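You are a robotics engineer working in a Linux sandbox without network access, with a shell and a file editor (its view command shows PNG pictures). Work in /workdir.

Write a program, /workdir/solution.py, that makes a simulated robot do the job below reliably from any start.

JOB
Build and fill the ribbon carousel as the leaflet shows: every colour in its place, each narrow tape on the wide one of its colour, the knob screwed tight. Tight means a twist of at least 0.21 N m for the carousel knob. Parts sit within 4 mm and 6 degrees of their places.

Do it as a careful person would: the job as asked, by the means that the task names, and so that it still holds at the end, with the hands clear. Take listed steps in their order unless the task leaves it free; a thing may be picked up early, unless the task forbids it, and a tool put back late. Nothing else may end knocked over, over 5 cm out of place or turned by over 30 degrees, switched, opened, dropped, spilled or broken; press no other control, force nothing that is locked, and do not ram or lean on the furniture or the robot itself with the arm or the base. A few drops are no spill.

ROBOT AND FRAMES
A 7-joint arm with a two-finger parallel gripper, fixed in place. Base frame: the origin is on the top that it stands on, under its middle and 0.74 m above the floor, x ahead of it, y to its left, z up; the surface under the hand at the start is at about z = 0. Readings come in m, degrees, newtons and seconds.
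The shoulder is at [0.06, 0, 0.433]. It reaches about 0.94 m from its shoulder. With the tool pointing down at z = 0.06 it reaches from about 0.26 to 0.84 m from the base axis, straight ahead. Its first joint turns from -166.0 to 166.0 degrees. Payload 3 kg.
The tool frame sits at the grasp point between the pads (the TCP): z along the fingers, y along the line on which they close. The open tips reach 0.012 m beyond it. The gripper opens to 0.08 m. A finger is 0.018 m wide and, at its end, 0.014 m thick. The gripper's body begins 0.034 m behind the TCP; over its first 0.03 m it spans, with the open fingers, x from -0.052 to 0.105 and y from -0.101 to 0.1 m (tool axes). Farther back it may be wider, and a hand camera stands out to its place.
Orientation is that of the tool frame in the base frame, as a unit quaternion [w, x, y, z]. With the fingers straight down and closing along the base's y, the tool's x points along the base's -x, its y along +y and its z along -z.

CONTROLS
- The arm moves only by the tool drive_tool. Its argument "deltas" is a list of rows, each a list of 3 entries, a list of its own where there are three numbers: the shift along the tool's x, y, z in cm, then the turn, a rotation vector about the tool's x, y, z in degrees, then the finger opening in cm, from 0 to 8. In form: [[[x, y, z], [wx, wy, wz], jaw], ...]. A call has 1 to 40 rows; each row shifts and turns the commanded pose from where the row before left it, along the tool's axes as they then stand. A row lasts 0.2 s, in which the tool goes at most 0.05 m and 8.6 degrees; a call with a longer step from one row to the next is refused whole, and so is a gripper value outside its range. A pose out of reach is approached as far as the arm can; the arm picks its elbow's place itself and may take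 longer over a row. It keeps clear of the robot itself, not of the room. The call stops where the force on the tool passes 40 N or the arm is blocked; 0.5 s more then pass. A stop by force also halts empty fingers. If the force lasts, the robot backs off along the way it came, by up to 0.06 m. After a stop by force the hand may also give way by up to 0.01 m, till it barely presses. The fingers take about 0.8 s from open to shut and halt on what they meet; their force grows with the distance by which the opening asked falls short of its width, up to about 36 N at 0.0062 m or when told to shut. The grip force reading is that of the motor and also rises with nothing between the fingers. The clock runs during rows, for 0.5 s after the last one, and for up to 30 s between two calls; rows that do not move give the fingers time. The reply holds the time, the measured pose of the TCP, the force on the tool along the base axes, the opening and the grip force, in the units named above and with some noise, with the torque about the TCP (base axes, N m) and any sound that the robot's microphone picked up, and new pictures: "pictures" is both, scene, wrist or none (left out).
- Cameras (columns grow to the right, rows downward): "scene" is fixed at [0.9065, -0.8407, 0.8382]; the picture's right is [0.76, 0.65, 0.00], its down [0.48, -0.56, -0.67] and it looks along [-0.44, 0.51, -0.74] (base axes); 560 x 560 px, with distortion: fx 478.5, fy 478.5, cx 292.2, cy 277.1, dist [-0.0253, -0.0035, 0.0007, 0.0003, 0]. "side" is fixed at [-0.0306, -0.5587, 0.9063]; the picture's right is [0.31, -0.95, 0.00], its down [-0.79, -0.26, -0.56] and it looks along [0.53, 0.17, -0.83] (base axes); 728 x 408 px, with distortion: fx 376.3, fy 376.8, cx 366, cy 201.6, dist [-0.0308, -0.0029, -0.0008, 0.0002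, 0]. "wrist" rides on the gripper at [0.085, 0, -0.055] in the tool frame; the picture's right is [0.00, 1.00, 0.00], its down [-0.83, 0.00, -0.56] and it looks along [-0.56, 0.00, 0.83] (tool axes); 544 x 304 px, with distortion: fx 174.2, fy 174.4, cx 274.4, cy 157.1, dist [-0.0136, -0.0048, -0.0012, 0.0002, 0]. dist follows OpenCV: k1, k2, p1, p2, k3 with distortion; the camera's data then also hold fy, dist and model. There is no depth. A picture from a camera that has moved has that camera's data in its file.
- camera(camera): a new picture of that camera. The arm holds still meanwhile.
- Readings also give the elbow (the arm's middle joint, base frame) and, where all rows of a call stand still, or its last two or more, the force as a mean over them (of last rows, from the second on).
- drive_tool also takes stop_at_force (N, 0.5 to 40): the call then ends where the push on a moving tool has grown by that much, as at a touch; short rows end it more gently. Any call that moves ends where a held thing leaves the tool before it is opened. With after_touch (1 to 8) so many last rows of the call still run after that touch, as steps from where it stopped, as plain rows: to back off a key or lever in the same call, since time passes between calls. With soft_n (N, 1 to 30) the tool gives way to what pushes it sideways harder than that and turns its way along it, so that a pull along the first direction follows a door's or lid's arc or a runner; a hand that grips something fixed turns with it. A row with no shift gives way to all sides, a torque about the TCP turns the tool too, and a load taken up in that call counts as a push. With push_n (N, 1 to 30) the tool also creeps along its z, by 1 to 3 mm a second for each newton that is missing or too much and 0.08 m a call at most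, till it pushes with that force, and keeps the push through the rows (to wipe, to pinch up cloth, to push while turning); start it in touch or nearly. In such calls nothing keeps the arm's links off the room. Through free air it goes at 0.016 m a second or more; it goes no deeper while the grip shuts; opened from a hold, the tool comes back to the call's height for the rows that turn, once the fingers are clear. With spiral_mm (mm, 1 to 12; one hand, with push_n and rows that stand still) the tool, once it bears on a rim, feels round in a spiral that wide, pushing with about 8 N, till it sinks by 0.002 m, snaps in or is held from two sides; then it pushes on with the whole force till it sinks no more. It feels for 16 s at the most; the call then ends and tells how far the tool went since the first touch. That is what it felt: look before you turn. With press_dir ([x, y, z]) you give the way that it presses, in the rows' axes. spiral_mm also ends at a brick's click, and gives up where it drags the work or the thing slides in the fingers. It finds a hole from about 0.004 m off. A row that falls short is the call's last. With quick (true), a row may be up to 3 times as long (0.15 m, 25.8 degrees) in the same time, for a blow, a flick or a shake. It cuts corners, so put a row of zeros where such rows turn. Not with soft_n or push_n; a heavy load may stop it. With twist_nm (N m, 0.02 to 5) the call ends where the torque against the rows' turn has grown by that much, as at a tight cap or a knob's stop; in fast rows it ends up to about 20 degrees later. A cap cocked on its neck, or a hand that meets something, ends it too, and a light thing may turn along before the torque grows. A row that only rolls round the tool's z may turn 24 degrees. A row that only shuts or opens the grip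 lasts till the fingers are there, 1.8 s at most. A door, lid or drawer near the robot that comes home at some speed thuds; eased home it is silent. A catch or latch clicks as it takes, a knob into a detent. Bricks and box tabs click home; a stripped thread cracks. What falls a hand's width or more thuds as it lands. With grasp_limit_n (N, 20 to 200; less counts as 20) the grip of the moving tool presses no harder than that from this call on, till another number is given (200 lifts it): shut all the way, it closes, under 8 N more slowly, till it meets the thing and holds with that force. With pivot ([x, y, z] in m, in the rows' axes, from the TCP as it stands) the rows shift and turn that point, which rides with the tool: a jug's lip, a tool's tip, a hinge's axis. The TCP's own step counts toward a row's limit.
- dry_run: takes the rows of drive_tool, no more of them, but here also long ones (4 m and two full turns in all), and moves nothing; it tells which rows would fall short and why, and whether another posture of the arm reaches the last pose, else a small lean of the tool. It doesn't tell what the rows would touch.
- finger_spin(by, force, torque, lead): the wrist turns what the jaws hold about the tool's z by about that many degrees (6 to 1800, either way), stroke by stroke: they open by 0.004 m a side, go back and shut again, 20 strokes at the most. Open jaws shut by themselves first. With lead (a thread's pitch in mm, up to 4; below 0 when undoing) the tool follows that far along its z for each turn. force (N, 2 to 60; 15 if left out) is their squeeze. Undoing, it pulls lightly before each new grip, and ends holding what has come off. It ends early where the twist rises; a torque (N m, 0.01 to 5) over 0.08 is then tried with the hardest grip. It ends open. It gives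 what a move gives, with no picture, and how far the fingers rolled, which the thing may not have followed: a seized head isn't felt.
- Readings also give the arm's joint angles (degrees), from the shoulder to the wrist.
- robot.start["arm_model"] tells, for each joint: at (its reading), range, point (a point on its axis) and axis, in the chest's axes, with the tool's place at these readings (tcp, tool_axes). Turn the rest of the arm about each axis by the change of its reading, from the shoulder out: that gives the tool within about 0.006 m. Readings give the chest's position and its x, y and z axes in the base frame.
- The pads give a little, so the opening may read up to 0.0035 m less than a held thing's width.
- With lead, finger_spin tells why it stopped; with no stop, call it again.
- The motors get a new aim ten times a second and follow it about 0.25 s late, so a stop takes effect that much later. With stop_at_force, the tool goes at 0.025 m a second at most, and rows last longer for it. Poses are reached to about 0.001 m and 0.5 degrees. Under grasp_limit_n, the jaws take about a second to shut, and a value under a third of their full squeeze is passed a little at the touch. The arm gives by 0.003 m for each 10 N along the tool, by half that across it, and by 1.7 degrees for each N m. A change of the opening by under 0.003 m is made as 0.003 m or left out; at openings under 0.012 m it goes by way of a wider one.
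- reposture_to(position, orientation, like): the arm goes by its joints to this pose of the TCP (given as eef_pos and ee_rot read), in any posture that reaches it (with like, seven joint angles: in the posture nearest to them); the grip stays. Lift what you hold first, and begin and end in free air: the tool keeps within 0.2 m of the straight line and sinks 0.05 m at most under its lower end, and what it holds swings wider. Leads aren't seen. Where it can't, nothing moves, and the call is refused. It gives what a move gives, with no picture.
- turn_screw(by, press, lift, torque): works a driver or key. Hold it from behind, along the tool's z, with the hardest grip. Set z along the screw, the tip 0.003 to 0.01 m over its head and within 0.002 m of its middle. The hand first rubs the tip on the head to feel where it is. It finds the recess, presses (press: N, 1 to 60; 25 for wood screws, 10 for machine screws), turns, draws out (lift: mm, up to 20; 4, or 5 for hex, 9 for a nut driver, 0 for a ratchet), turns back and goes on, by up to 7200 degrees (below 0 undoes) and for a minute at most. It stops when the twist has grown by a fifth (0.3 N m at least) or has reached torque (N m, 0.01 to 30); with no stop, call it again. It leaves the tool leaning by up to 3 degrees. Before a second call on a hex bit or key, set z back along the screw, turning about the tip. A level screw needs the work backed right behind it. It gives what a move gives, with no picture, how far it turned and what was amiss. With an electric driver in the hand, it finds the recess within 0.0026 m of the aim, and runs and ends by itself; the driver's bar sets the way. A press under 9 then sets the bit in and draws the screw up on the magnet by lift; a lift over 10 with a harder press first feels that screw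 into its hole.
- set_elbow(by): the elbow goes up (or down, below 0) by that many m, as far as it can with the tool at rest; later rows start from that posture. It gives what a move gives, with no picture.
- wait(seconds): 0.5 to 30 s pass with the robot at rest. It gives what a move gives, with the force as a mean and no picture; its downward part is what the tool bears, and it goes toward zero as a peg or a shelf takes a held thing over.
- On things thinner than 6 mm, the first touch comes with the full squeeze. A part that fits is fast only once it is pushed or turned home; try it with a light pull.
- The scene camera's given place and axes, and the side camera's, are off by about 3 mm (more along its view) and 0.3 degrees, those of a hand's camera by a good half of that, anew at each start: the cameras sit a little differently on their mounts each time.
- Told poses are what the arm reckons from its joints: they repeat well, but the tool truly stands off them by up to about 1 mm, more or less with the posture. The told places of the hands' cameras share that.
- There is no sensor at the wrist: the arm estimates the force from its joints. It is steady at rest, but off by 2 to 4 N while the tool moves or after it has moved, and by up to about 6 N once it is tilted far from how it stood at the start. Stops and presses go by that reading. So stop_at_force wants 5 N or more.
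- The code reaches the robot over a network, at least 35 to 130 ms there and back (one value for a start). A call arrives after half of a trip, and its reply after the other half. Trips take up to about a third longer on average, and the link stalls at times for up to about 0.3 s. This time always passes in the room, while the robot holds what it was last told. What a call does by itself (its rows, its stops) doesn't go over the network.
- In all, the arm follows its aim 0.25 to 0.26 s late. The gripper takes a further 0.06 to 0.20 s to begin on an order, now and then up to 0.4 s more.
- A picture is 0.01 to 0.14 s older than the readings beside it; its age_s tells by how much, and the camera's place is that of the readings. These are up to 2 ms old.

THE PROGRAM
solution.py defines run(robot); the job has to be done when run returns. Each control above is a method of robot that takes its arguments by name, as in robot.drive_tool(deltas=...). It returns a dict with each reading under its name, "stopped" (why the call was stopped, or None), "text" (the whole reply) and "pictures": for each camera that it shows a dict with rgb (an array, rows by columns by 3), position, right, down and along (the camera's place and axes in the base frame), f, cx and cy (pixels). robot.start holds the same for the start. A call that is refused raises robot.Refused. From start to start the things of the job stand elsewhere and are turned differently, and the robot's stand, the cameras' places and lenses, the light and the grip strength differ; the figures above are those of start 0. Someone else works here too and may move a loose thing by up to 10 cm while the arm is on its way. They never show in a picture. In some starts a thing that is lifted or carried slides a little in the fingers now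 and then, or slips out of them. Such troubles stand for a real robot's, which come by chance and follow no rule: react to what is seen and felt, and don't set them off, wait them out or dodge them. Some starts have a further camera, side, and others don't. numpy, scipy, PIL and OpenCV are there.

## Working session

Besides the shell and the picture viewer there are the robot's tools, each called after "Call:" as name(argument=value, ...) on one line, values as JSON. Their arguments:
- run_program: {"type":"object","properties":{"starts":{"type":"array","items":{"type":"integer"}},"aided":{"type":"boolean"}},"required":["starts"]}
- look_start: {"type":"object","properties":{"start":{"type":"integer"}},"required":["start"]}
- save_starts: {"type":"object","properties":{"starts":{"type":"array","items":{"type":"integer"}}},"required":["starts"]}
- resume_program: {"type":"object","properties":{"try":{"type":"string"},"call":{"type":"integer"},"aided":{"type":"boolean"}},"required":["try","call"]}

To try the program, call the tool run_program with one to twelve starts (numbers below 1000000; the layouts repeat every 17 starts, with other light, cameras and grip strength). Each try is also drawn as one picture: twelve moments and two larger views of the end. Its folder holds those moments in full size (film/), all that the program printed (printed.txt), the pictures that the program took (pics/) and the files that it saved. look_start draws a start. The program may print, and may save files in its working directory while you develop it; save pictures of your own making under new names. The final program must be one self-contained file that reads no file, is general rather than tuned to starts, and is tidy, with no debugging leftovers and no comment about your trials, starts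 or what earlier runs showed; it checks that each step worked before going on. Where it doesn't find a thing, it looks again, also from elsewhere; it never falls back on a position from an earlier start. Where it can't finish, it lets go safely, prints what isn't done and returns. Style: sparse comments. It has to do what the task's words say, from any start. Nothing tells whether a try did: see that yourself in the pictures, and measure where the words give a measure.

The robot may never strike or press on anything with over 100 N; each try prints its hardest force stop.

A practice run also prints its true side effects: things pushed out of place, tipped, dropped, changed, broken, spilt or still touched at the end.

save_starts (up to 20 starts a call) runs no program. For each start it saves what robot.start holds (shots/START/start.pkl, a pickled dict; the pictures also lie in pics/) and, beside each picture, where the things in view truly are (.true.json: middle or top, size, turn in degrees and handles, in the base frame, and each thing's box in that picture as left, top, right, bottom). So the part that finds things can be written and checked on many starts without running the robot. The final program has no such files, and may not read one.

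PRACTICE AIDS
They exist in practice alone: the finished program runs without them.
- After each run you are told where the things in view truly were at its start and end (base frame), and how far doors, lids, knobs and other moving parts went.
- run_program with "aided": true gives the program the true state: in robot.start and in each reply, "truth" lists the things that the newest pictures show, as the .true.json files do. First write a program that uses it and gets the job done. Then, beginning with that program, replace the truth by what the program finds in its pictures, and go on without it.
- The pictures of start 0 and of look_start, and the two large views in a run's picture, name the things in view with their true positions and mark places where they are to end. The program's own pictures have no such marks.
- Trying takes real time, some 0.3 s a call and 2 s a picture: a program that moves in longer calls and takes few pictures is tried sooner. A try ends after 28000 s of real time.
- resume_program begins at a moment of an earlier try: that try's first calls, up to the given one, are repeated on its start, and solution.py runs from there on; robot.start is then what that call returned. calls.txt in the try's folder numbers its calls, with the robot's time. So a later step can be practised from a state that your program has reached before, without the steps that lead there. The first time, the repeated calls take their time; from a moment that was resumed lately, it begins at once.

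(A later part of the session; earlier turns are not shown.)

```bash
cd /workdir && cat src/c_world.py
```

```text
# ---------------------------------------------------------------- the kit

class Part:
    """A loose part: `seat` is its foot in the carousel base's axes (mm), `grip` the height it is taken at,
    `entry` how far over its seat it first meets its pin or hole."""

    def __init__(self, name, shape, paint, seat, grip, entry, width=None):
        self.name, self.shape, self.paint = name, shape, paint
        self.seat, self.grip, self.entry = np.array(seat) * MM, grip * MM, entry * MM
        self.width = width * MM if width else 2 * shape.radius
        self.jaw = self.width + 0.014
        self.pose = self.last = None
        self.blanks = []
        self.racked, self.mounted, self.tight = shape is DOWEL, False, shape is not KNOB

    @property
    def reversible(self):
        return self.shape not in (DECK, KNOB)

    def miss(self):
        """Notes that the part is not where it was believed to be."""
        self.last = self.pose(self.shape.middle) if self.pose else self.last
        self.pose = None
        self.blanks.append(self.last)


def leaflet_parts():
    """The leaflet's steps in order. Seen from its reader, x runs to the right and y away."""
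    spools = dict(zip(("red", "purple", "orange", "teal"), HOLES))
    tapes = dict(zip(("pink", "blue", "yellow", "green"), PEGS))
    return ([Part(f"dowel {i + 1}", DOWEL, "wood", (*at, 6), 38, 15) for i, at in enumerate(HOLES)]
            + [Part(f"{c} spool", SPOOL, c, (*spools[c], 21), 15, 43) for c in ("teal", "orange", "purple", "red")]
            + [Part("deck", DECK, "wood", (0, 0, 53.6), 27, 81.5, width=22)]
            + [Part(f"{name} {c} tape", shape, c, (*tapes[c], z), grip, 104.6 - z)
               for name, shape, z, grip in (("wide", WIDE, 59.5, 16), ("narrow", NARROW, 84.5, 14.2))
               for c in ("green", "yellow", "blue", "pink")]
            + [Part("sleeve", SLEEVE, "white", (0, 0, 89), 24, 46),
               Part("knob", KNOB, "brown", (0, 0, 123), 24.5, 12)])


def joined(pieces, like):
    """One shape from (shape, offset) pairs."""
    bodies = []
    for shape, offset in pieces:
        for body in map(copy.copy, shape.bodies):
            if isinstance(body, Lathe):
                body.at, body.z = body.at + (*offset[:2], 0), body.z + offset[2]
                body.marks = [mark + (0, 0, 0, offset[2]) for mark in body.marks]
            bodies.append(body)
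    return Shape(bodies, like.radius / MM, like.height / MM)


LEAFLET = Shape([Block((-210, -297, -6), (210, 0, 0))], 370, 0)
LEAFLET_INK = [(x, y) for x in (-150, -50, 50, 150) for y in (-78, -168)] + [(-100, -245), (100, -250)]
LABEL = Block((-362, -215, 0), (-252, -190, 40))
STAND = Shape([Block((-200, -150, 0), (152, 250, 102)), Lathe([(85, 100), (85, 330)], at=(60, 0))], 320, 330)


def upright(shape, place, floor, heading=0.0):
    return shape.resting(place, turn(Z * heading), floor)


def level(pose):
    """The pose laid flat on the mat."""
    return Pose((*pose.p[:2], MAT_TOP), turn(Z * bearing(pose.R[:, 0])))


def best(found, otherwise=None):
    """The (score, pose) with the highest score."""
    return max(found, key=lambda item: item[0], default=(0.0, otherwise))


def peaks(image, count, spacing):
    top = (image >= cv2.dilate(image, np.ones((spacing, spacing), np.uint8))) & (image > 0.02)
    rows, columns = np.nonzero(top)
    order = np.argsort(-image[rows, columns])[:count]
    return list(zip(rows[order], columns[order]))


class Bench:
    """What is believed to stand where."""

    def __init__(self):
        self.parts = leaflet_parts()
        self.base = self.mat = self.rack = self.leaflet = None

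    def find_base(self, view):
        """Finds the white disc together with the mat around it."""
        disc = Shape([Lathe([(92.5, 9), (92.5, 21)], soft=(0,))], 92.5, 21)
        tiles = [upright(disc, place, MAT_TOP) for place in lattice(span(0.9, 0.08), span(0.9, 0.08))
                 if 0.2 < np.linalg.norm(place) < 0.9]
        found = []
        for _, pose in scan(disc, None, tiles, [view], 0.042, 0.003)[:4]:
            pose = fit(disc, pose, [view], UPRIGHT)
            mats = [Pose(pose.p, turn(Z * heading)) for heading in range(0, 360, 2)]
            score, mat = best(scan(MAT, None, mats, [view], 0.03, 0.005), mats[0])
            mat = fit(MAT, mat, [view], UPRIGHT, reaches=(5, 3, 2, 2))
            found.append((min(rate(disc, None, pose, [view]) or 0, 2 * score), pose, mat))
        score, pose, mat = max(found, key=lambda item: item[0], default=(0, None, None))
        if score > 0.3:
            self.mat, self.base = level(mat), level(Pose(pose.p, mat.R))
        return score > 0.3

    def find_mat(self, views):
        self.mat = level(fit(MAT, self.mat, views, UPRIGHT, self.things(), reaches=(12, 8, 5, 3, 2, 2)))

    def find_leaflet(self, views):
        """Finds the leaflet by its pictures; it leans back behind the mat."""
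        lean = turn(X * 63)
        ink = np.c_[np.array(LEAFLET_INK) * MM, np.zeros(len(LEAFLET_INK))]
        blots = (ink[:, None] + circle(0.012, 0, 6)).reshape(-1, 3)
        paper = (ink[:, None] + X * np.array([[-0.043], [0.043]])).reshape(-1, 3)
        shifts = lattice(span(0.2, 0.005), 0.17 + span(0.06, 0.004), [-MAT_TOP]) @ self.mat.R.T + self.mat.p
        found = []
        for view in views:
            light = np.log(cv2.GaussianBlur(view.rgb.min(2), (0, 0), 1.5) + 10)
            dark = np.minimum(cv2.morphologyEx(light, cv2.MORPH_BLACKHAT, np.ones((41, 41), np.uint8)), 0.6)
            for heading in range(-15, 16, 2):
                R = self.mat.R @ turn(Z * heading) @ lean
                tops = shifts + R @ Y * 0.297
                on, off = (view.read(dark, view.project(tops[:, None] + points @ R.T)).mean(1)
                           for points in (blots, paper))
                found.append(((on - off).max(), Pose(tops[(on - off).argmax()], R)))
        self.leaflet = best(found)[1]

    def white_balance(self, views):
        spots = self.base(np.vstack([circle(r, 0.021, 16, 0.2) for r in (0.045, 0.08)]))
        colours = np.vstack([view.read(view.rgb, view.project(spots)[None])[0] for view in views])
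        colours = colours[(colours.max(1) < 252) & (colours.mean(1) > 60)]
        if len(colours) < 6:
            return np.ones(3)
        return np.median(colours.mean(1, keepdims=True) / colours * (1.01, 1.0, 0.98), axis=0)

    def overhang(self, points):
        """How far points lie outside the mat (below 0: inside)."""
        mat, local = MAT.bodies[0], self.mat.local(points)[..., :2]
        return np.maximum(mat.low[:2] - local, local - mat.high[:2]).max(-1)

    def floor(self, points):
        """Height of the table, the mat or the highest broad thing under each point."""
        floor = MAT_TOP * (self.overhang(points) < 0)
        for shape, pose in self.things(fixed=True):
            local = pose.local(points) * (1, 1, 0)
            for body in shape.bodies:
                if body.broad:
                    floor = np.maximum(floor, (pose.p[2] + body.top) * (body.distance(local + Z * (body.top - MM)) < 0))
        return floor

    def stances(self, shape, place, lying=False):
        """The ways in which a shape can rest about a place."""
        floors = set(self.floor(place + np.vstack([circle(0.011, 0, 8), 0 * Z])).round(4))
        if lying:
            sides = [turn(Z * heading) @ turn(Y * (80 if shape is KNOB else 90))
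                     for heading in range(0, 360 if shape is KNOB else 180, 10 if shape is DOWEL else 15)]
            return [shape.resting(place, R, z) for z in floors for R in sides]
        if shape is DOWEL:
            floors |= {z - 0.0155 for z in floors if z > 2 * MAT_TOP}
        headings = range(0, 90, 8) if shape is DECK else [0]
        poses = [upright(shape, place, z, heading) for z in floors for heading in headings]
        beyond = self.overhang(place)
        if 0.02 < shape.radius < 0.03 and -0.012 < beyond < shape.radius + 0.005:
            out = unit(self.overhang(place + 1e-4 * np.eye(3)) - beyond)
            poses.append(shape.resting(place, turn(np.cross(Z, out) * 18), 0.0))
        return poses

    def spots(self, shape, paint, views, count, near=None, lying=False):
        """Places where the views show a blob of the paint, about the shape's size, that no known thing explains."""
        step = 0.004
        xs, ys = span(0.56, step), np.arange(-0.264, 0.29, step)
        grid = self.mat(lattice(xs, ys, [0.0])).reshape(len(xs), len(ys), 3)
        grid[..., 2] = self.floor(grid) + (0.004 if shape is DECK else shape.radius if lying else 0.6 * shape.height)
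        size = min(max(shape.radius, 0.008), 0.05) / step
        total, weights = 0.0, 0.5
        for view in views:
            pixels = view.project(grid)
            table = view.uncovered([(LEAFLET, self.leaflet), (STAND, Pose())])
            free = view.free(paint) * table
            tint = view.read(view.paint(paint) * free, pixels)
            tint = cv2.GaussianBlur(tint, (0, 0), 0.6 * size, borderType=cv2.BORDER_CONSTANT)
            flanks = [np.roll(tint, k, (0, 1)) + np.roll(tint, -k, (0, 1))
                      for k in np.int32(np.round(circle(2.2 * size, 0, 12)[:6, :2]))]
            blobs = tint - (np.min if shape is DOWEL else np.max)(flanks, axis=0) / 2
            if shape in (SLEEVE, KNOB):
                clutter = view.read(view.clutter() * view.free(None) * table, pixels)
                blobs = np.maximum(blobs, 0) + 0.3 * cv2.GaussianBlur(clutter, (0, 0), size)
            weight = view.read(free, pixels) * np.minimum(view.f[0] / 500 / np.linalg.norm(grid - view.camera.p, axis=2), 2)
            total, weights = total + weight * blobs, weights + weight
        blobs = np.float32(total / weights) * (self.overhang(grid) < 0.15)
        if near is not None:
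            blobs[np.linalg.norm(grid[..., :2] - near[:2], axis=-1) > 0.2] = 0
        places = [grid[i] for i in peaks(blobs, count, 2 * int(size) + 3)]
        return places + (list(self.rack(RACK_HOLES)) if shape is DOWEL and self.rack else [])

    def sighting(self, shape, paint, views, stances, half=0.014, slack=None):
        """The best pose that comes of fitting some stances to the nearest views, with its score."""
        middle = stances[0](shape.middle)
        others = [thing for thing in self.things() if np.linalg.norm(thing[1].p - middle) < 0.25]
        views = [view for view in views if view.hand and view.frames(view.project(middle), -5)]
        views = sorted(views, key=lambda view: np.linalg.norm(view.camera.p - middle))[:3]
        found = []
        for _, pose in scan(shape, paint, stances, views, half, max(0.002, half / 20), others)[:2]:
            pose = fit(shape, pose, views, slack or (UPRIGHT if pose.axis[2] > 0.999 else TILTED), others, (2.5, 1.5, 1.5))
            found.append(((rate(shape, paint, pose, views, others) or 0.0) * self.trust(shape, pose, others), pose))
        return best(found, stances[0])

    def trust(self, shape, pose, others):
        """Less than 1 inside other things, and on the mat's white label."""
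        trust = 1.0
        if shape is SLEEVE and LABEL.distance(self.mat.local(pose(shape.middle))) < 0.008:
            trust = 0.75 if abs(pose.axis[2]) > 0.6 else 0.4
        waist = pose(np.vstack([circle(shape.radius * 0.9, shape.height * share, 16) for share in (0.35, 0.5, 0.65)]))
        inside = np.any([other.holds(at.local(waist), 1.5 * MM) for other, at in others] + [waist[:, 2] < -2 * MM], axis=0)
        return trust * (1 - 0.7 * ramp(inside.mean(), 0.05, 0.3) * (len(shape.bodies) == 1))

    def leaning(self, shape, paint, views, pose):
        """The best sighting about a pose for a thing that leans on another, or on the mat's edge."""
        middle = pose(shape.middle)
        gaps = [other.distance(at.local(middle)) for other, at in self.things()] + [abs(self.overhang(middle))]
        if min(gaps) > shape.size + 0.004:
            return 0.0, pose
        turns = [turn(way) @ pose.R for tilt in (20, 40) for way in circle(tilt, 0, 8)] + [pose.R]
        stances = [Pose(middle + Z * rise - R @ shape.middle, R) for R in turns for rise in (0.002, 0.01)]
        score, pose = self.sighting(shape, paint, views, stances, 0.01, LOOSE)
        return score - 0.05, pose

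    def sightings(self, part, views, near=None, toppled=False):
        """Where a part may be; less likely where it was sought in vain. If it may have toppled, it may lie or lean."""
        shape, paint = part.shape, part.paint
        half = 0.05 if shape is DECK else 0.022 if shape is DOWEL else 0.014
        found = [self.sighting(shape, paint, views, self.stances(shape, place, lying), half)
                 for lying in ((False, True) if toppled and shape is not DECK else (False,))
                 for place in self.spots(shape, paint, views, 8 if shape in (SLEEVE, KNOB) else 3, near, lying)]
        if toppled and best(found)[0] < SURE:
            found += [self.leaning(shape, paint, views, pose) for _, pose in sorted(found, key=lambda item: -item[0])[:3]]
        return [(score * 0.6 ** sum(np.linalg.norm(pose(shape.middle) - place) < 0.02 for place in part.blanks), pose)
                for score, pose in found]

    def find_rack(self, views, near=None):
        """Finds the rack with the dowels that still stand in it; it is tried first where it was."""
        dowels = [(part, at) for part, at in zip(self.parts, RACK_HOLES) if part.racked]
        shape = joined([(RACK, (0, 0, 0))] + [(DOWEL, at) for _, at in dowels], RACK)
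        before, self.rack = self.rack, None
        for part, _ in dowels:
            part.pose = None
        score, pose = best([self.sighting(shape, None, views, [before], half) for half in (0.0, 0.014) if before])
        if score < CLEAR:
            headings = bearing((before or self.mat).R[:, 0]) + span(31, 6)
            views = [view.besides(self.things()) for view in views]
            score, pose = best([self.sighting(shape, "wood", views, [upright(shape, place, MAT_TOP, h) for h in headings], 0.04)
                                for place in self.spots(RACK, "wood", views, 3, near)])
        debug("  rack", score, before and pose and (pose.p - before.p) * 1000)
        if score > CLEAR:
            self.rack = level(pose)
            for part, at in dowels:
                part.pose = self.rack @ Pose(at)

    def refit(self, part, views, half=0.016):
        """Fits a part near where it is believed to be; its place is forgotten if it isn't there."""
        if part.racked:
            return self.find_rack(views, part.pose.p)
        shape, paint = part.shape, part.paint
        before, part.pose, part.last = part.pose, None, part.pose(shape.middle)
        views = [view.besides([thing for thing in self.things() if np.linalg.norm(thing[1].p - before.p) < 0.15])
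                 for view in views]
        score, pose = best([self.sighting(shape, paint, views, [before], within, UPRIGHT) for within in (0.0, half)])
        found = [(score + 0.02, pose), self.sighting(shape, paint, views, self.stances(shape, part.last), half)]
        if best(found)[0] < GOOD and shape is not DECK:
            found.append(self.sighting(shape, paint, views, self.stances(shape, part.last, lying=True), half + 0.004))
        if FAINT < best(found)[0] < SURE:
            score, pose = self.leaning(shape, paint, views, before)
            found.append(((score - 0.03) * (score > GOOD + 0.05), pose))
        score, pose = best(found)
        debug("  spot", part.name, score, (pose.p - before.p) * 1000, pose.p, angle(pose.axis, Z))
        if score > (FAINT if np.linalg.norm(pose(shape.middle) - part.last) < 0.004 else CLEAR):
            part.pose = pose

    def review(self, target, views):
        """Checks the neighbours of a part, lest one of them has been moved into the fingers' way."""
        for part in self.parts:
            if part is target or not part.pose or part.racked or np.linalg.norm(part.pose.p - target.pose.p) > 0.16:
                continue
            score, share = views[0].match(part.shape, part.paint, part.pose, others=self.things(part))
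            if share > 0.8 and score[0] < FAINT:
                self.refit(part, views)
                if part.pose is None:
                    self.share_out([part], views, FAIR, part.last)

    def tell_twins(self, part, views):
        """If the tape in sight is the other one of its colour, the two trade places."""
        twin = next((p for p in self.parts if p.paint == part.paint and p is not part and not p.mounted), None)
        if part.shape in (WIDE, NARROW) and twin:
            before, part.pose = part.pose, None
            lying = abs(before.axis[2]) < 0.6
            own, other = (self.sighting(p.shape, p.paint, views, self.stances(p.shape, before(part.shape.middle), lying))
                          for p in (part, twin))
            debug("  twins", own[0], other[0])
            part.pose, twin.pose = (twin.pose, other[1]) if other[0] > own[0] + 0.03 else (before, twin.pose)

    def share_out(self, parts, views, least, near=None, toppled=False):
        """Gives the things seen to the parts that they resemble most."""
        views = [view.besides(self.things()) for view in views]
        places, table = [], {}
        for i, part in enumerate(parts):
            for score, pose in self.sightings(part, views, near, toppled):
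                middle = pose(part.shape.middle)[:2]
                j = next((j for j, at in enumerate(places) if np.linalg.norm(at - middle) < 0.025), len(places))
                if j == len(places):
                    places.append(middle)
                table[i, j] = best([table.get((i, j), (0.0, None)), (score, pose)])
        scores = np.zeros((len(parts), len(places)))
        for key, (score, _) in table.items():
            scores[key] = score
        for i, j in zip(*linear_sum_assignment(-np.where(scores > least, scores, 0))):
            if scores[i, j] < 0.6: debug("stock", parts[i].name, np.sort(scores[i])[::-1][:3].round(2), scores[i, j])
            if scores[i, j] > least:
                parts[i].pose = table[i, j][1]

    def take_stock(self, views, least):
        """Looks for all things whose places aren't known, the big ones first; true if none is missing."""
        missing = [part for part in self.parts if not (part.mounted or part.pose or part.racked)]
        for shapes in ([DECK], [SPOOL, WIDE, NARROW], [RACK], [KNOB, SLEEVE]):
            if RACK in shapes and self.rack is None:
                self.find_rack(views)
            self.share_out([part for part in missing if part.shape in shapes], views, least, toppled=KNOB in shapes)
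        return all(part.pose or part.mounted for part in self.parts)

    def seat(self, part):
        return Pose(self.base(part.seat), self.base.R)

    def on_pin(self, part, views):
        """Fits a part on its seat or, if it isn't clearly there, anywhere up its pin."""
        others, found = self.things(fixed=True), []
        for lift in np.arange(0, part.entry + 0.005, 0.003 if part.shape is KNOB else 0.006):
            pose = fit(part.shape, self.seat(part).shifted(Z * lift), views, Slack((0.5, 0.5, 1), (0.5, 0.5, 0.5)), others)
            found.append((rate(part.shape, part.paint, pose, views, others) or 0.0, pose))
            if found[0][0] > GOOD and part.shape is not KNOB:
                break
        return best(found)

    def over_seat(self, part, place, within):
        return np.linalg.norm((place - self.seat(part).p)[:2]) < within

    def carousel(self):
        return joined([(BASE, (0, 0, 0))] + [(part.shape, part.seat) for part in self.parts if part.mounted], BASE)

    def things(self, *without, fixed=False):
        """The carousel, the rack and, unless only the fixed are asked for, the loose parts, as (shape, pose)."""
        things = [(self.carousel(), self.base)] + ([(RACK, self.rack)] if self.rack else [])
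        loose = [part for part in self.parts if part.pose and not part.mounted and part not in without]
        return things + ([] if fixed else [(part.shape, part.pose) for part in loose])

    def cloud(self, *without, near=None):
        """Points on the outside of all things but the given parts."""
        things = self.things(*without) + [(LEAFLET, self.leaflet), (STAND, Pose())]
        points = np.vstack([pose(shape.skin) for shape, pose in things])
        return points if near is None else points[np.linalg.norm(points - near, axis=1) < 0.36]
```

```bash
cd /workdir && sed -n 1,32p src/b_see.py; cat src/d_arm.py src/e_plan.py
```

```text
# ---------------------------------------------------------------- seeing

# hue, its tolerance, least saturation
PAINTS = {"red": (348, 16, 0.38), "orange": (27, 12, 0.5), "teal": (182, 18, 0.28), "purple": (268, 24, 0.25),
          "pink": (333, 18, 0.26), "yellow": (50, 11, 0.4), "green": (136, 26, 0.24), "blue": (211, 16, 0.28)}
OPPONENT = np.float32([[1 / 3, 0.8, 0.4], [1 / 3, -0.8, 0.4], [1 / 3, 0, -0.8]])
RAY_STEPS = np.r_[1.2, 2.4, 4:40:2.5, 40:150:5] * MM

Hand = namedtuple("Hand", "pose opening")


def in_fingers(points, opening):
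    x, y, z = np.abs(points[..., 0]), np.abs(points[..., 1]) - opening / 2, points[..., 2]
    back = np.maximum(-z - 0.006, 0)
    finger = (x < 0.0115) & (z < 0.0135) & (y > 0.3 * back) & (y < 0.0155 + 0.5 * back)
    return finger | ((z < -0.033) & (x < 0.024) & (np.abs(points[..., 1]) < 0.105))


class View:
    """A picture with its camera, and the maps that are drawn from it."""

    def __init__(self, picture, hand=None):
        self.rgb = np.asarray(picture["rgb"])[..., :3].astype(np.float32)
        u, _, v = np.linalg.svd(np.array([picture["right"], picture["down"], picture["along"]], float))
        self.told = self.camera = Pose(picture["position"], (u @ v).T)
        self.f = np.array([picture["f"], picture.get("fy", picture["f"])])
        self.centre = np.array([picture["cx"], picture["cy"]])
        self.dist = np.array(picture.get("dist", np.zeros(5)), float)
        self.hand, self.gain, self.maps, self.known = hand, np.ones(3, np.float32), {}, []
        self.colour = cv2.GaussianBlur(self.rgb, (0, 0), 0.7) @ OPPONENT


# ---------------------------------------------------------------- the arm

DOWN = np.diag([-1.0, 1.0, -1.0])
SKEW = np.array([np.cross(np.eye(3), axis) for axis in np.eye(3)])


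def tool_down(place, heading):
    """The tool pointing straight down, its camera toward the heading."""
    return Pose(place, turn(Z * (heading + 180)) @ DOWN)


class Chain:
    """The arm's joints, from the model that the robot gives of itself. Angles are in degrees."""

    def __init__(self, start):
        model = start["arm_model"]
        chest = Pose(start["chest position"], np.array(start["chest axes"]).T)
        u, _, v = np.linalg.svd(np.array(model["tool_axes"]).T)
        self.tool = chest @ Pose(model["tcp"], u @ v)
        self.at = np.array(model["at"], float)
        self.low, self.high = np.array(model["range"], float).T
        self.points, self.axes = chest(model["point"]), unit(np.array(model["axis"]) @ chest.R.T)
        self.skew = np.tensordot(self.axes, SKEW, 1)
        self.shoulder, elbow, self.wrist = self.points[1], self.points[3], self.tool.local(self.points[5])
        self.reach = np.linalg.norm(elbow - self.shoulder) + np.linalg.norm(self.points[5] - elbow)

    def forward(self, joints):
        """The tool's pose, and a point and the direction of each joint's axis."""
        a = np.radians(joints - self.at)[:, None, None]
        turns = np.eye(3) + np.sin(a) * self.skew + (1 - np.cos(a)) * (self.skew @ self.skew)
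        R, p, points, axes = np.eye(3), np.zeros(3), [], []
        for point, axis, spin in zip(self.points, self.axes, turns):
            points.append(R @ point + p)
            axes.append(R @ axis)
            R = R @ spin
            p = points[-1] - R @ point
        return Pose(p, R) @ self.tool, np.array(points), np.array(axes)

    def strain(self, joints):
        """How awkward a posture is: near a limit, stretched out, or with the elbow to one side."""
        room = np.minimum(joints - self.low, self.high - joints)
        return float(np.sum(ramp(room, 20, 0) ** 2) + ramp(joints[3], 55, 30) ** 2
                     + (joints[2] / 60) ** 2 + (joints[4] / 120) ** 2)

    def solve(self, pose, seed=None):
        """Joint angles for a pose of the tool, or None."""
        out = pose(Z * self.wrist[2]) - self.shoulder
        along, across = out @ pose.axis, np.linalg.norm(np.cross(out, pose.axis))
        if math.hypot(along, across - np.hypot(*self.wrist[:2])) > self.reach - MM:
            return None
        if seed is not None:
            return self.descend(pose, seed)
        stretch = ramp(np.hypot(*out[:2]), 0.25, 0.8)
        rolls = (bearing(out) - bearing(-pose.R[:, 0])) % 360 - np.array([0, 360])
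        slack = 20 + angle(pose.axis, -Z)
        found = [self.descend(pose, np.array([bearing(out), 10 + 55 * stretch, 0, 155 - 85 * stretch, 0, 15 + 30 * stretch, roll]))
                 for roll in rolls if self.low[6] - slack < roll < self.high[6] + slack]
        return min((joints for joints in found if joints is not None), key=self.strain, default=None)

    def descend(self, pose, seed):
        low, high = self.low + (5, 5, 5, 28, 5, 5, 7), self.high - (5, 5, 5, 2, 5, 5, 7)
        joints = np.clip(seed, low, high)
        for _ in range(25):
            tool, points, axes = self.forward(joints)
            error = np.r_[pose.p - tool.p, 0.2 * np.radians(rotvec(pose.R @ tool.R.T))]
            if np.linalg.norm(error) < 0.2 * MM:
                return joints
            J = np.radians(np.c_[np.cross(axes, tool.p - points), 0.2 * axes].T)
            ease = np.array([1, 1, 0.1, 1, 0.3, 1, 1])
            for _ in range(2):
                step = ease * (J.T @ np.linalg.solve((J * ease) @ J.T + 1e-9 * np.eye(6), error))
                ease = np.where((joints + step < low) & (joints <= low) | (joints + step > high) & (joints >= high),
                                1e-6, ease)
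            joints = np.clip(joints + step * min(1, 25 / np.abs(step).max()), low, high)
        return None


class Arm:
    """Drives the robot and keeps track of the pose that it was last told."""

    def __init__(self, robot):
        self.robot, self.chain = robot, Chain(robot.start)
        self.note(robot.start)
        self.aim, self.jaw = self.pose, self.opening
        self.lens = self.pose.inverse() @ View(robot.start["pictures"]["wrist"]).told
        self.mount, self.gain = Pose(), np.ones(3)

    def note(self, reply):
        self.pose = Pose(reply["eef_pos"], Rotation.from_quat(np.roll(reply["ee_rot"], -1)).as_matrix())
        self.joints, self.opening = np.array(reply["joint angles"], float), reply["opening"]
        return reply

    def at(self, pose, shift=4 * MM, spin=3):
        return alike(self.pose, pose, shift, spin)

    def call(self, control, **arguments):
        try:
            return self.note(getattr(self.robot, control)(**arguments))
        except self.robot.Refused as refusal:
            debug("refused", refusal)
            raise Trouble(f"{control} was refused: {refusal}") from refusal

    def drive(self, rows, **options):
        deltas = [[[*map(float, shift * 100)], [*map(float, spin)], self.jaw * 100] for shift, spin in rows]
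        return self.call("drive_tool", deltas=deltas, **options)

    def move(self, *goals, pace=0.03, **options):
        """Straight lines through the goals; true if the last was reached."""
        rows, here = [], self.aim
        for goal in goals:
            shift, spin = goal.p - here.p, rotvec(here.R.T @ goal.R)
            count = 1 + int(max(np.linalg.norm(shift) / pace, np.linalg.norm(spin) / 8))
            rows += [(shift @ here.R @ turn(spin * i / count) / count, spin / count) for i in range(count)]
            start, here = here, goal
        reply = self.drive(rows, **options)
        if not reply["stopped"] and self.at(here, 8 * MM):
            self.aim = here.shifted((self.pose.p - here.p) * (0.25 if self.at(here, 2.5 * MM) else 1))
            if not self.at(here, 2.5 * MM): debug("   OFF", (self.pose.p - here.p) * 1000)
            return True
        if "as much as" not in (reply["stopped"] or ""): debug("   SHORT", (self.pose.p - here.p) * 1000, reply["stopped"], self.joints.round(), reply["text"][-300:] if not reply["stopped"] else "")
        way = unit(here.p - start.p)
        on_line = Pose(start.p + way * (way @ (self.pose.p - start.p)), here.R)
        self.aim = on_line if self.at(on_line, 2.5 * MM) else self.pose
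        return False

    def swing_to(self, pose, joints):
        """Goes by the joints to a pose in a given posture; true if it got there."""
        try:
            reply = self.call("reposture_to", position=pose.p.tolist(), like=joints.tolist(),
                              orientation=np.roll(Rotation.from_matrix(pose.R).as_quat(), 1).tolist())
        except Trouble:
            return False
        self.aim = pose if self.at(pose) else self.pose
        return self.at(pose) and not reply["stopped"]

    def feel_in(self, force):
        """Presses down and feels round for the way in."""
        reply = self.drive([(np.zeros(3), np.zeros(3))] * 2, push_n=force, spiral_mm=3, press_dir=(-Z @ self.aim.R).tolist())
        debug("  spiral", reply["stopped"])
        self.aim = self.pose

    def grip(self, opening, **options):
        self.jaw = float(np.clip(opening, 0, 0.08))
        reply = self.drive([(np.zeros(3), np.zeros(3))], **options)
        if not opening: debug("  force", reply["finger_force"])

    def spin(self, by, lead):
        """Turns what is between the fingers, stroke by stroke; true if it resisted."""
        reply = self.call("finger_spin", by=by, force=15, torque=0.2, lead=lead)
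        debug("  spin", reply["stopped"], reply["text"][-60:].replace("\n", " "))
        self.aim, self.jaw = self.pose, self.opening if by > 0 else 0.0
        return bool(reply["stopped"])

    def wring(self, torque):
        """Grips, turns clockwise by one stroke and opens again; true if the twist rose by the torque."""
        start, opening = self.aim, self.jaw
        self.grip(0, grasp_limit_n=25)
        reply = self.drive([(np.zeros(3), Z * 2.0)] * 12, **({"twist_nm": float(torque)} if torque else {}))
        debug("  wring", torque, reply["stopped"], reply["ft_torque"], reply["finger_force"])
        self.aim = self.pose
        self.grip(opening, grasp_limit_n=200)
        self.move(start)
        return bool(reply["stopped"])

    def look(self):
        view = View(self.robot.camera(camera="wrist")["pictures"]["wrist"])
        view.hand = Hand(view.told @ self.lens.inverse(), self.opening)
        return view.correct(self.mount, self.gain)

# ---------------------------------------------------------------- planning

# Boxes of the hand for y >= 0, in mm of the tool frame; the finger's count from its pad.
FINGER = np.array([[(-9.5, 0, -8), (9.5, 15, 12)], [(-10.5, 0, -20), (10.5, 21, -8)],
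                   [(-10.5, 0, -34), (10.5, 27, -20)]]) * MM
PALM = np.array([[(-22, -1, -50), (22, 102, -34)], [(-31, -1, -110), (31, 102, -50)],
                 [(-52, -1, -110), (-20, 17, -56)], [(20, -1, -100), (70, 16, -50)],
                 [(68, -1, -80), (108, 16, -40)], [(-50, -1, -260), (50, 50, -110)]]) * MM
CORNERS = lattice((0, 1), (0, 1), (0, 1))
# Balls that fill the arm's links, in mm: along a joint's axis, along the next one's, radius.
FOREARM = np.array([(0, 80, 55), (-60, 88, 38), (-110, 80, 38), (-160, 55, 45), (-210, 10, 60), (0, 0, 55)]) * MM
WRIST = np.array([(0, -140, 50), (0, -85, 50)]) * MM
COLUMN = np.array([(-260, 0, 70), (-200, 0, 62), (-140, 0, 62), (-80, 0, 62), (0, -65, 63), (0, 0, 63), (0, 65, 63)]) * MM
BUILT = Shape([Lathe([(88, 0), (88, 106)]), Lathe([(16, 106), (16, 160)])], 88, 160)
STAND_OFF = 0.075
BERTH = 0.02
# What it costs to stand a part on the mat before it can be mounted, and to lay it elsewhere first.
DETOUR, LONG_DETOUR = 6, 20

Held = namedtuple("Held", "part pose")
Plan = namedtuple("Plan", "cost tool ready joints target", defaults=[None])


def hand_boxes(opening):
    boxes = np.concatenate([FINGER + Y * opening / 2, PALM])
    boxes[len(FINGER):, 0, 1] = -boxes[len(FINGER):, 1, 1]
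    return boxes


def room(tool, opening, cloud, held=None, enough=0.03):
    """Least distance from the hand, and what it holds, to a cloud of points."""
    points = tool.local(cloud)
    points = points[(np.abs(points[:, :2]) < 0.11 + enough).all(1)]
    least = enough
    if held:
        shape = held.part.shape
        own = held.pose.local(points)
        least = shape.distance(own[np.linalg.norm(own - shape.middle, axis=1) < shape.size + enough]).min(initial=least)
    points[:, 1] = np.abs(points[:, 1])
    points = points[points[:, 2] < 0.012 + enough]
    for low, high in hand_boxes(opening):
        least = np.linalg.norm(np.maximum(np.maximum(low - points, points - high), 0), axis=1).min(initial=least)
    return least


def cheapest(options, assess):
    """The best plan among (least cost, option) pairs; `assess` gives a plan with the further cost, or None."""
    best = None
    for cost, option in sorted(options, key=lambda item: item[0]):
        if best and cost >= best.cost - 0.05:
            break
        plan = assess(option, best.cost - cost if best else np.inf)
        if plan and (not best or cost + plan.cost < best.cost):
            best = plan._replace(cost=cost + plan.cost)
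    return best


class Planner:
    """Chooses grasps, places and ways that keep the hand and the arm off everything on the bench."""

    def __init__(self, bench, arm):
        self.bench, self.arm, self.chain = bench, arm, arm.chain
        self.shunned = []

    def headroom(self, tool, opening):
        boxes = hand_boxes(opening)
        corners = (boxes[:, None, 0] + CORNERS * (boxes[:, None, 1] - boxes[:, None, 0])).reshape(-1, 3)
        corners = tool(np.vstack([corners, corners * (1, -1, 1)]))
        return (corners[:, 2] - MAT_TOP * (self.bench.overhang(corners) < 0.004)).min()

    def arm_room(self, joints):
        """Least distance from the forearm and the wrist to the leaflet, the carousel, the kit and the robot's column."""
        _, points, axes = self.chain.forward(joints)
        balls = np.vstack([points[5] + FOREARM[:, :2] @ axes[4:6], points[6] + WRIST[:, :2] @ axes[5:7]])
        column = points[0] + COLUMN[:, :2] @ axes[:2]
        gaps = [LEAFLET.distance(self.bench.leaflet.local(balls)) - 0.01,
                BUILT.distance(self.bench.base.local(balls)), balls[:, 2] - 0.06,
                (np.linalg.norm(balls[:, None] - column, axis=2) - COLUMN[:, 2]).min(1)]
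        return (np.min(gaps, axis=0) - np.r_[FOREARM[:, 2], WRIST[:, 2]]).min()

    def postures(self, tool, ready):
        """Plan for working at `tool`, coming from `ready`; None if the arm can't do both in one posture."""
        there = self.chain.solve(tool)
        joints = None if there is None else self.chain.solve(ready, there)
        if joints is None or np.abs(joints - there).max() > 50:
            return None
        free = min(self.arm_room(posture) for posture in (there, joints))
        if free < 0.014:
            return None
        failures = sum(alike(ready, pose, 0.035, 25) for pose in self.shunned)
        cost = np.abs(joints - self.arm.joints).max() / 500 + 2 * ramp(free, 0.04, 0.014) + 5 * failures
        return Plan(cost + max(map(self.chain.strain, (there, joints))), tool, ready, joints)

    def holds(self, part, awkward):
        """Ways to take a part by its sides, as (cost, tool pose). The awkward ones are many more, and askew."""
        shape, pose = part.shape, part.pose
        lying = abs(pose.axis[2]) < 0.6
        leans = np.array([30, 35, 40, 45, 55, 62, 68, 75, 90] if lying else [0, 10, 18, 25, 30, 35, 40, 46, 52])
        if awkward and not lying:
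            leans = np.r_[leans, 58, 64, 70]
        spins = np.array([0, 20, -20, 180, 200, 160]) if lying else np.arange(0, 360, 10)
        drops = np.array([0, -4, 4, 9, 0.45 * shape.height / MM] if lying else [0]) * MM
        ways = lattice(spins, (*leans, *-leans[leans > 0]), drops[drops < part.grip - 0.004], [0])
        if awkward:
            ways = np.repeat(ways, 2 if lying else 12, 0)
            ways += np.random.default_rng(0).uniform(-1, 1, ways.shape) * (5, 3, 0, 11)
        for axis in (pose.axis, -pose.axis) if part.reversible else (pose.axis,):
            level = unit(np.cross(Z, axis)) if abs(axis[2]) < 0.995 else unit(np.cross(axis, X))
            for spin, lean, drop, skew in ways:
                closing = turn(axis * spin) @ level
                ahead = turn(closing * lean) @ -axis
                closing, ahead = np.array([closing, ahead]) @ turn(np.cross(closing, ahead) * skew).T
                if ahead[2] > -0.4:
                    continue
                tool = Pose(pose(shape.middle) + axis * (part.grip - drop - shape.height / 2),
                            np.c_[np.cross(closing, ahead), closing, ahead])
                least = max((self.headroom(tool, part.jaw) - 1.3 * MM) / ahead[2], 0)
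                # The pads must reach past a lying part's axis, else they squeeze it out.
                most = 12 + (9 * abs(ahead @ axis) - 3) / math.sin(math.radians(abs(lean))) if lying else 9 if awkward else 7
                for back in np.arange(least / MM, 13 if shape is DECK else most, 1.5 if lying and shape is DOWEL else 5 if lying else 3):
                    cost = abs(lean) / 15 + back / 3 + abs(drop) / 0.006 + abs(skew) / 5 + 4 * abs(closing[2]) * lying
                    # Seen along the rack, the dowels hide each other.
                    cost += 2 * ramp(abs(closing @ pose.R[:, 1]), 0.6, 0.95) * part.racked
                    yield cost, tool.shifted(-ahead * back * MM)

    def grasp(self, part, like=None, despite=(), awkward=False):
        """The best way to take a part, with what it will cost to mount it from that hold; awkward ways come last."""
        cloud = self.bench.cloud(part, *despite, near=part.pose.p)
        own = part.pose(part.shape.skin)
        onward = {}

        def assess(tool, budget):
            if self.headroom(tool, part.jaw) < MM or room(tool, part.jaw, own) < 3 * MM:
                return None
            free = min(room(tool.shifted(-tool.axis * back), part.jaw, cloud) for back in (0, 0.02, 0.045))
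            cost = 5 * ramp(free, 0.013, 0.002) ** 2
            if free < 1.5 * MM or cost > budget:
                return None
            plan = self.postures(tool, tool.shifted(-tool.axis * STAND_OFF))
            if plan is None or plan.cost + cost > budget:
                return None
            held = in_hand(part, tool)
            key = tuple(np.round(np.r_[held.pose.p / 0.002, held.pose.R[:, ::2].ravel() * 12]))
            if key not in onward:
                mounting = self.berth(held, self.bench.seat(part), part.entry)
                detour = DETOUR if self.settled(held) else LONG_DETOUR
                onward[key] = min(mounting.cost, detour) if mounting else detour
            return plan._replace(cost=plan.cost + cost + onward[key])

        def change(tool):
            return 1.5 * ramp(np.linalg.norm(rotvec(tool.R @ like.R.T)), 3, 10) if like else 0.0

        plan = cheapest([(cost + change(tool), tool) for cost, tool in self.holds(part, awkward)], assess)
        return plan if plan or awkward else self.grasp(part, like, despite, awkward=True)

    def berth(self, held, target, entry, like=None):
        """The best way to bring the held part down onto a target pose."""
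        part = held.part
        mounting = np.allclose(target.p, self.bench.seat(part).p, atol=0.005)
        if mounting and part.shape is KNOB and angle(held.pose.axis, -Z) > 4:
            return None
        cloud = self.bench.cloud(part, near=target.p)
        drop = fall(held) * mounting

        def assess(tool, budget):
            free = room(tool.shifted(Z * drop), part.width + 0.008, cloud) + 0.006 * (drop > 0)
            cost = 4 * ramp(free, 0.012, 0.002) ** 2
            if free < 2 * MM or cost > budget or self.headroom(tool, part.width) < 0.5 * MM:
                return None
            plan = self.postures(tool, tool.shifted(Z * (entry + BERTH)))
            return plan and plan._replace(cost=plan.cost + cost, target=target)

        options = []
        for heading in range(0, 360, 90 if part.shape is DECK and mounting else 10):
            tool = Pose(target.p, target.R @ turn(Z * heading)) @ held.pose.inverse()
            outward = unit(tool.R[:2, 0]) @ unit((target.p - self.bench.base.p)[:2]) if part.seat[:2].any() else 1.0
            change = 1.5 * ramp(np.linalg.norm(rotvec(tool.R @ like.R.T)), 6, 12) if like else 0.0
            options.append((0.3 * (1 - outward) + change, tool))
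        return cheapest(options, assess)

    def settled(self, held):
        """The hold with the part as it stands once let go on the mat, or None if the hand can't stand it there.
        From a slanting hold it may be set on its edge, leaning by up to half of what would tip it over."""
        shape, side = held.part.shape, np.sign(held.pose.axis[0])
        foot = shape.bodies[0].r[0]
        most = math.degrees(math.atan2(foot, shape.height / 2)) / 2
        for lean in np.clip(angle(held.pose.axis, -Z) - 20, 0, most) * np.array([1, 0.5, 0]):
            edge, R = X * foot * side, turn(Y * lean * side)
            pose = held.pose @ Pose(edge - R @ edge, R)
            clear = self.headroom(self.bench.mat @ pose.inverse(), held.part.width) > MM
            if clear and shape is not DOWEL and angle(pose.axis, -Z) < 56:
                return Held(held.part, pose)
        return None

    def parking(self, held):
        """A plan to put the held part on a free spot of the mat: standing, or else lying where it is better taken."""
        part, shape, mat = held.part, held.part.shape, self.bench.mat
        cloud = self.bench.cloud(part)
        cloud = cloud[cloud[:, 2] < 0.15]
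        spots = []
        for place in mat(lattice(span(0.35, 0.025), np.arange(-0.2, 0.09, 0.02), [0.0])):
            free = np.linalg.norm(cloud[:, :2] - place[:2], axis=1).min() - shape.size
            reach = np.linalg.norm((place - self.chain.shoulder)[:2])
            if free > 0.005 and self.bench.overhang(place) < -shape.size:
                spots.append((3 * ramp(free, 0.08, 0.005) + 20 * max(abs(reach - 0.52) - 0.14, 0)
                              + np.linalg.norm(place - self.arm.pose.p), place))
        spots.sort(key=lambda item: item[0])
        standing = self.settled(held)
        plan = standing and cheapest(spots[:25], lambda place, _: self.berth(standing, Pose(place, mat.R), 0.05))
        if plan:
            return plan

        def assess(target, _):
            trial = copy.copy(part)
            trial.pose = target
            plan = self.berth(held, target, 0.05)
            again = plan and self.grasp(trial)
            return again and plan._replace(cost=max(again.cost - 2 * DETOUR, 0))

        targets = [shape.resting(place, turn(Z * (bearing(self.chain.shoulder - place) + spin)) @ turn(Y * 90), MAT_TOP)
                   for spin in (0, 180, 60, -60, 120, -120) for _, place in spots[:24:6]]
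        return cheapest([(i / 3, target) for i, target in enumerate(targets)], assess)

    def vantage(self, place, heading):
        """A free pose with the tool pointing down, as near to the one asked as the arm can manage."""
        cloud = self.bench.cloud()
        inward = unit((self.chain.shoulder - place) * (1, 1, 0))

        def assess(tool, _):
            return self.postures(tool, tool) if room(tool, self.arm.jaw, cloud) > 0.024 else None

        return cheapest([(abs(spin) / 25 + abs(pull) / 0.05 + up / 0.04,
                          tool_down(place + inward * pull + Z * up, heading + spin))
                         for spin in (0, -20, 20, -45, 45, -90, 90) for pull in (0, 0.04, -0.04, 0.09, -0.09, 0.16, 0.25)
                         for up in (0, 0.04, 0.1)], assess)

    def route(self, goal, held=None):
        """Postures to pass through on the way to the goal posture, or None."""
        cloud = self.bench.cloud(held and held.part)
        opening = max(self.arm.jaw, self.arm.opening)

        def free(joints):
            tool = self.chain.forward(joints)[0]
            low = min(self.headroom(tool, opening), (tool @ held.pose)(held.part.shape.skin)[:, 2].min() if held else 1)
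            return min(room(tool, opening, cloud, held), self.arm_room(joints), low / 3)

        def passable(i, j):
            a, b = (self.chain.forward(nodes[k])[0].p for k in (i, j))
            length = np.linalg.norm(a - b) + 0.11 * np.radians(np.abs(nodes[i] - nodes[j]).max())
            shares = np.linspace(0, 1, 3 + int(length / 0.015))[1:-1]
            for share in sorted(shares, key=lambda s: abs(s - 0.5) % 0.25):
                need = min(0.018, spare[i] - 0.003 + 0.1 * share * length, spare[j] - 0.003 + 0.1 * (1 - share) * length)
                if free(nodes[i] + share * (nodes[j] - nodes[i])) < need:
                    return False
            return True

        nodes = [self.arm.joints, goal]
        spare = list(map(free, nodes))
        if passable(0, 1):
            return self.pieces(nodes[0], goal)
        for seed in (nodes[0], goal, (nodes[0] + goal) / 2):
            tool = self.chain.forward(seed)[0]
            out = unit((tool.p - self.chain.shoulder) * (1, 1, 0))
            for up, pull in lattice((0.025, 0.06, 0.11, 0.18, 0.27), (0, -0.08, 0.08, 0.2)):
                joints = self.chain.solve(tool.shifted(Z * up + out * pull), seed)
                if joints is not None and np.abs(joints - seed).max() < 70 and free(joints) > 0.02:
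                    nodes.append(joints)
                    spare.append(0.021)
        places = np.array([self.chain.forward(joints)[0].p for joints in nodes])
        costs = (0.7 + np.abs(np.array(nodes)[:, None] - nodes).max(2) / 40 + 6 * places[:, 2]
                 + 3 * np.linalg.norm(places[:, None] - places, axis=2))
        costs[0, 1], checked = np.inf, set()
        while True:
            before = dijkstra(costs, indices=0, return_predecessors=True)[1]
            if before[1] < 0:
                return None
            way = [1]
            while way[0]:
                way.insert(0, before[way[0]])
            for leg in zip(way, way[1:]):
                if leg not in checked and not passable(*leg):
                    costs[leg] = np.inf
                    break
                checked.add(leg)
            else:
                return [joints for i, j in zip(way, way[1:]) for joints in self.pieces(nodes[i], nodes[j])]

    def pieces(self, a, b):
        """Cuts a way by the joints into pieces so straight that the robot follows them as they are."""
        start, middle, end = (self.chain.forward(joints)[0].p for joints in (a, (a + b) / 2, b))
        if np.linalg.norm(middle - (start + end) / 2) < 0.12 and middle[2] > min(start[2], end[2]) - 0.035:
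            return [b]
        return self.pieces(a, (a + b) / 2) + self.pieces((a + b) / 2, b)


def in_hand(part, tool):
    """How a part sits once the pads have centred and squared it."""
    pose = tool.inverse() @ part.pose
    middle, axis = pose(part.shape.middle) * (1, 0, 1), unit(pose.axis * (1, 0, 1))
    R = swing(pose.axis, axis) @ pose.R
    if part.shape is not DECK:
        axis = -axis if part.reversible and axis[2] > 0 else axis
        R = np.c_[np.cross(Y, axis), Y, axis]
    return Held(part, Pose(middle - R @ part.shape.middle, R))


def fall(held):
    """How far over its seat a part has to be let go, lest the pin that it goes on meets the palm."""
    return max(0.0, (held.pose(Z * held.part.entry)[2] + 0.029) / held.pose.axis[2])
```

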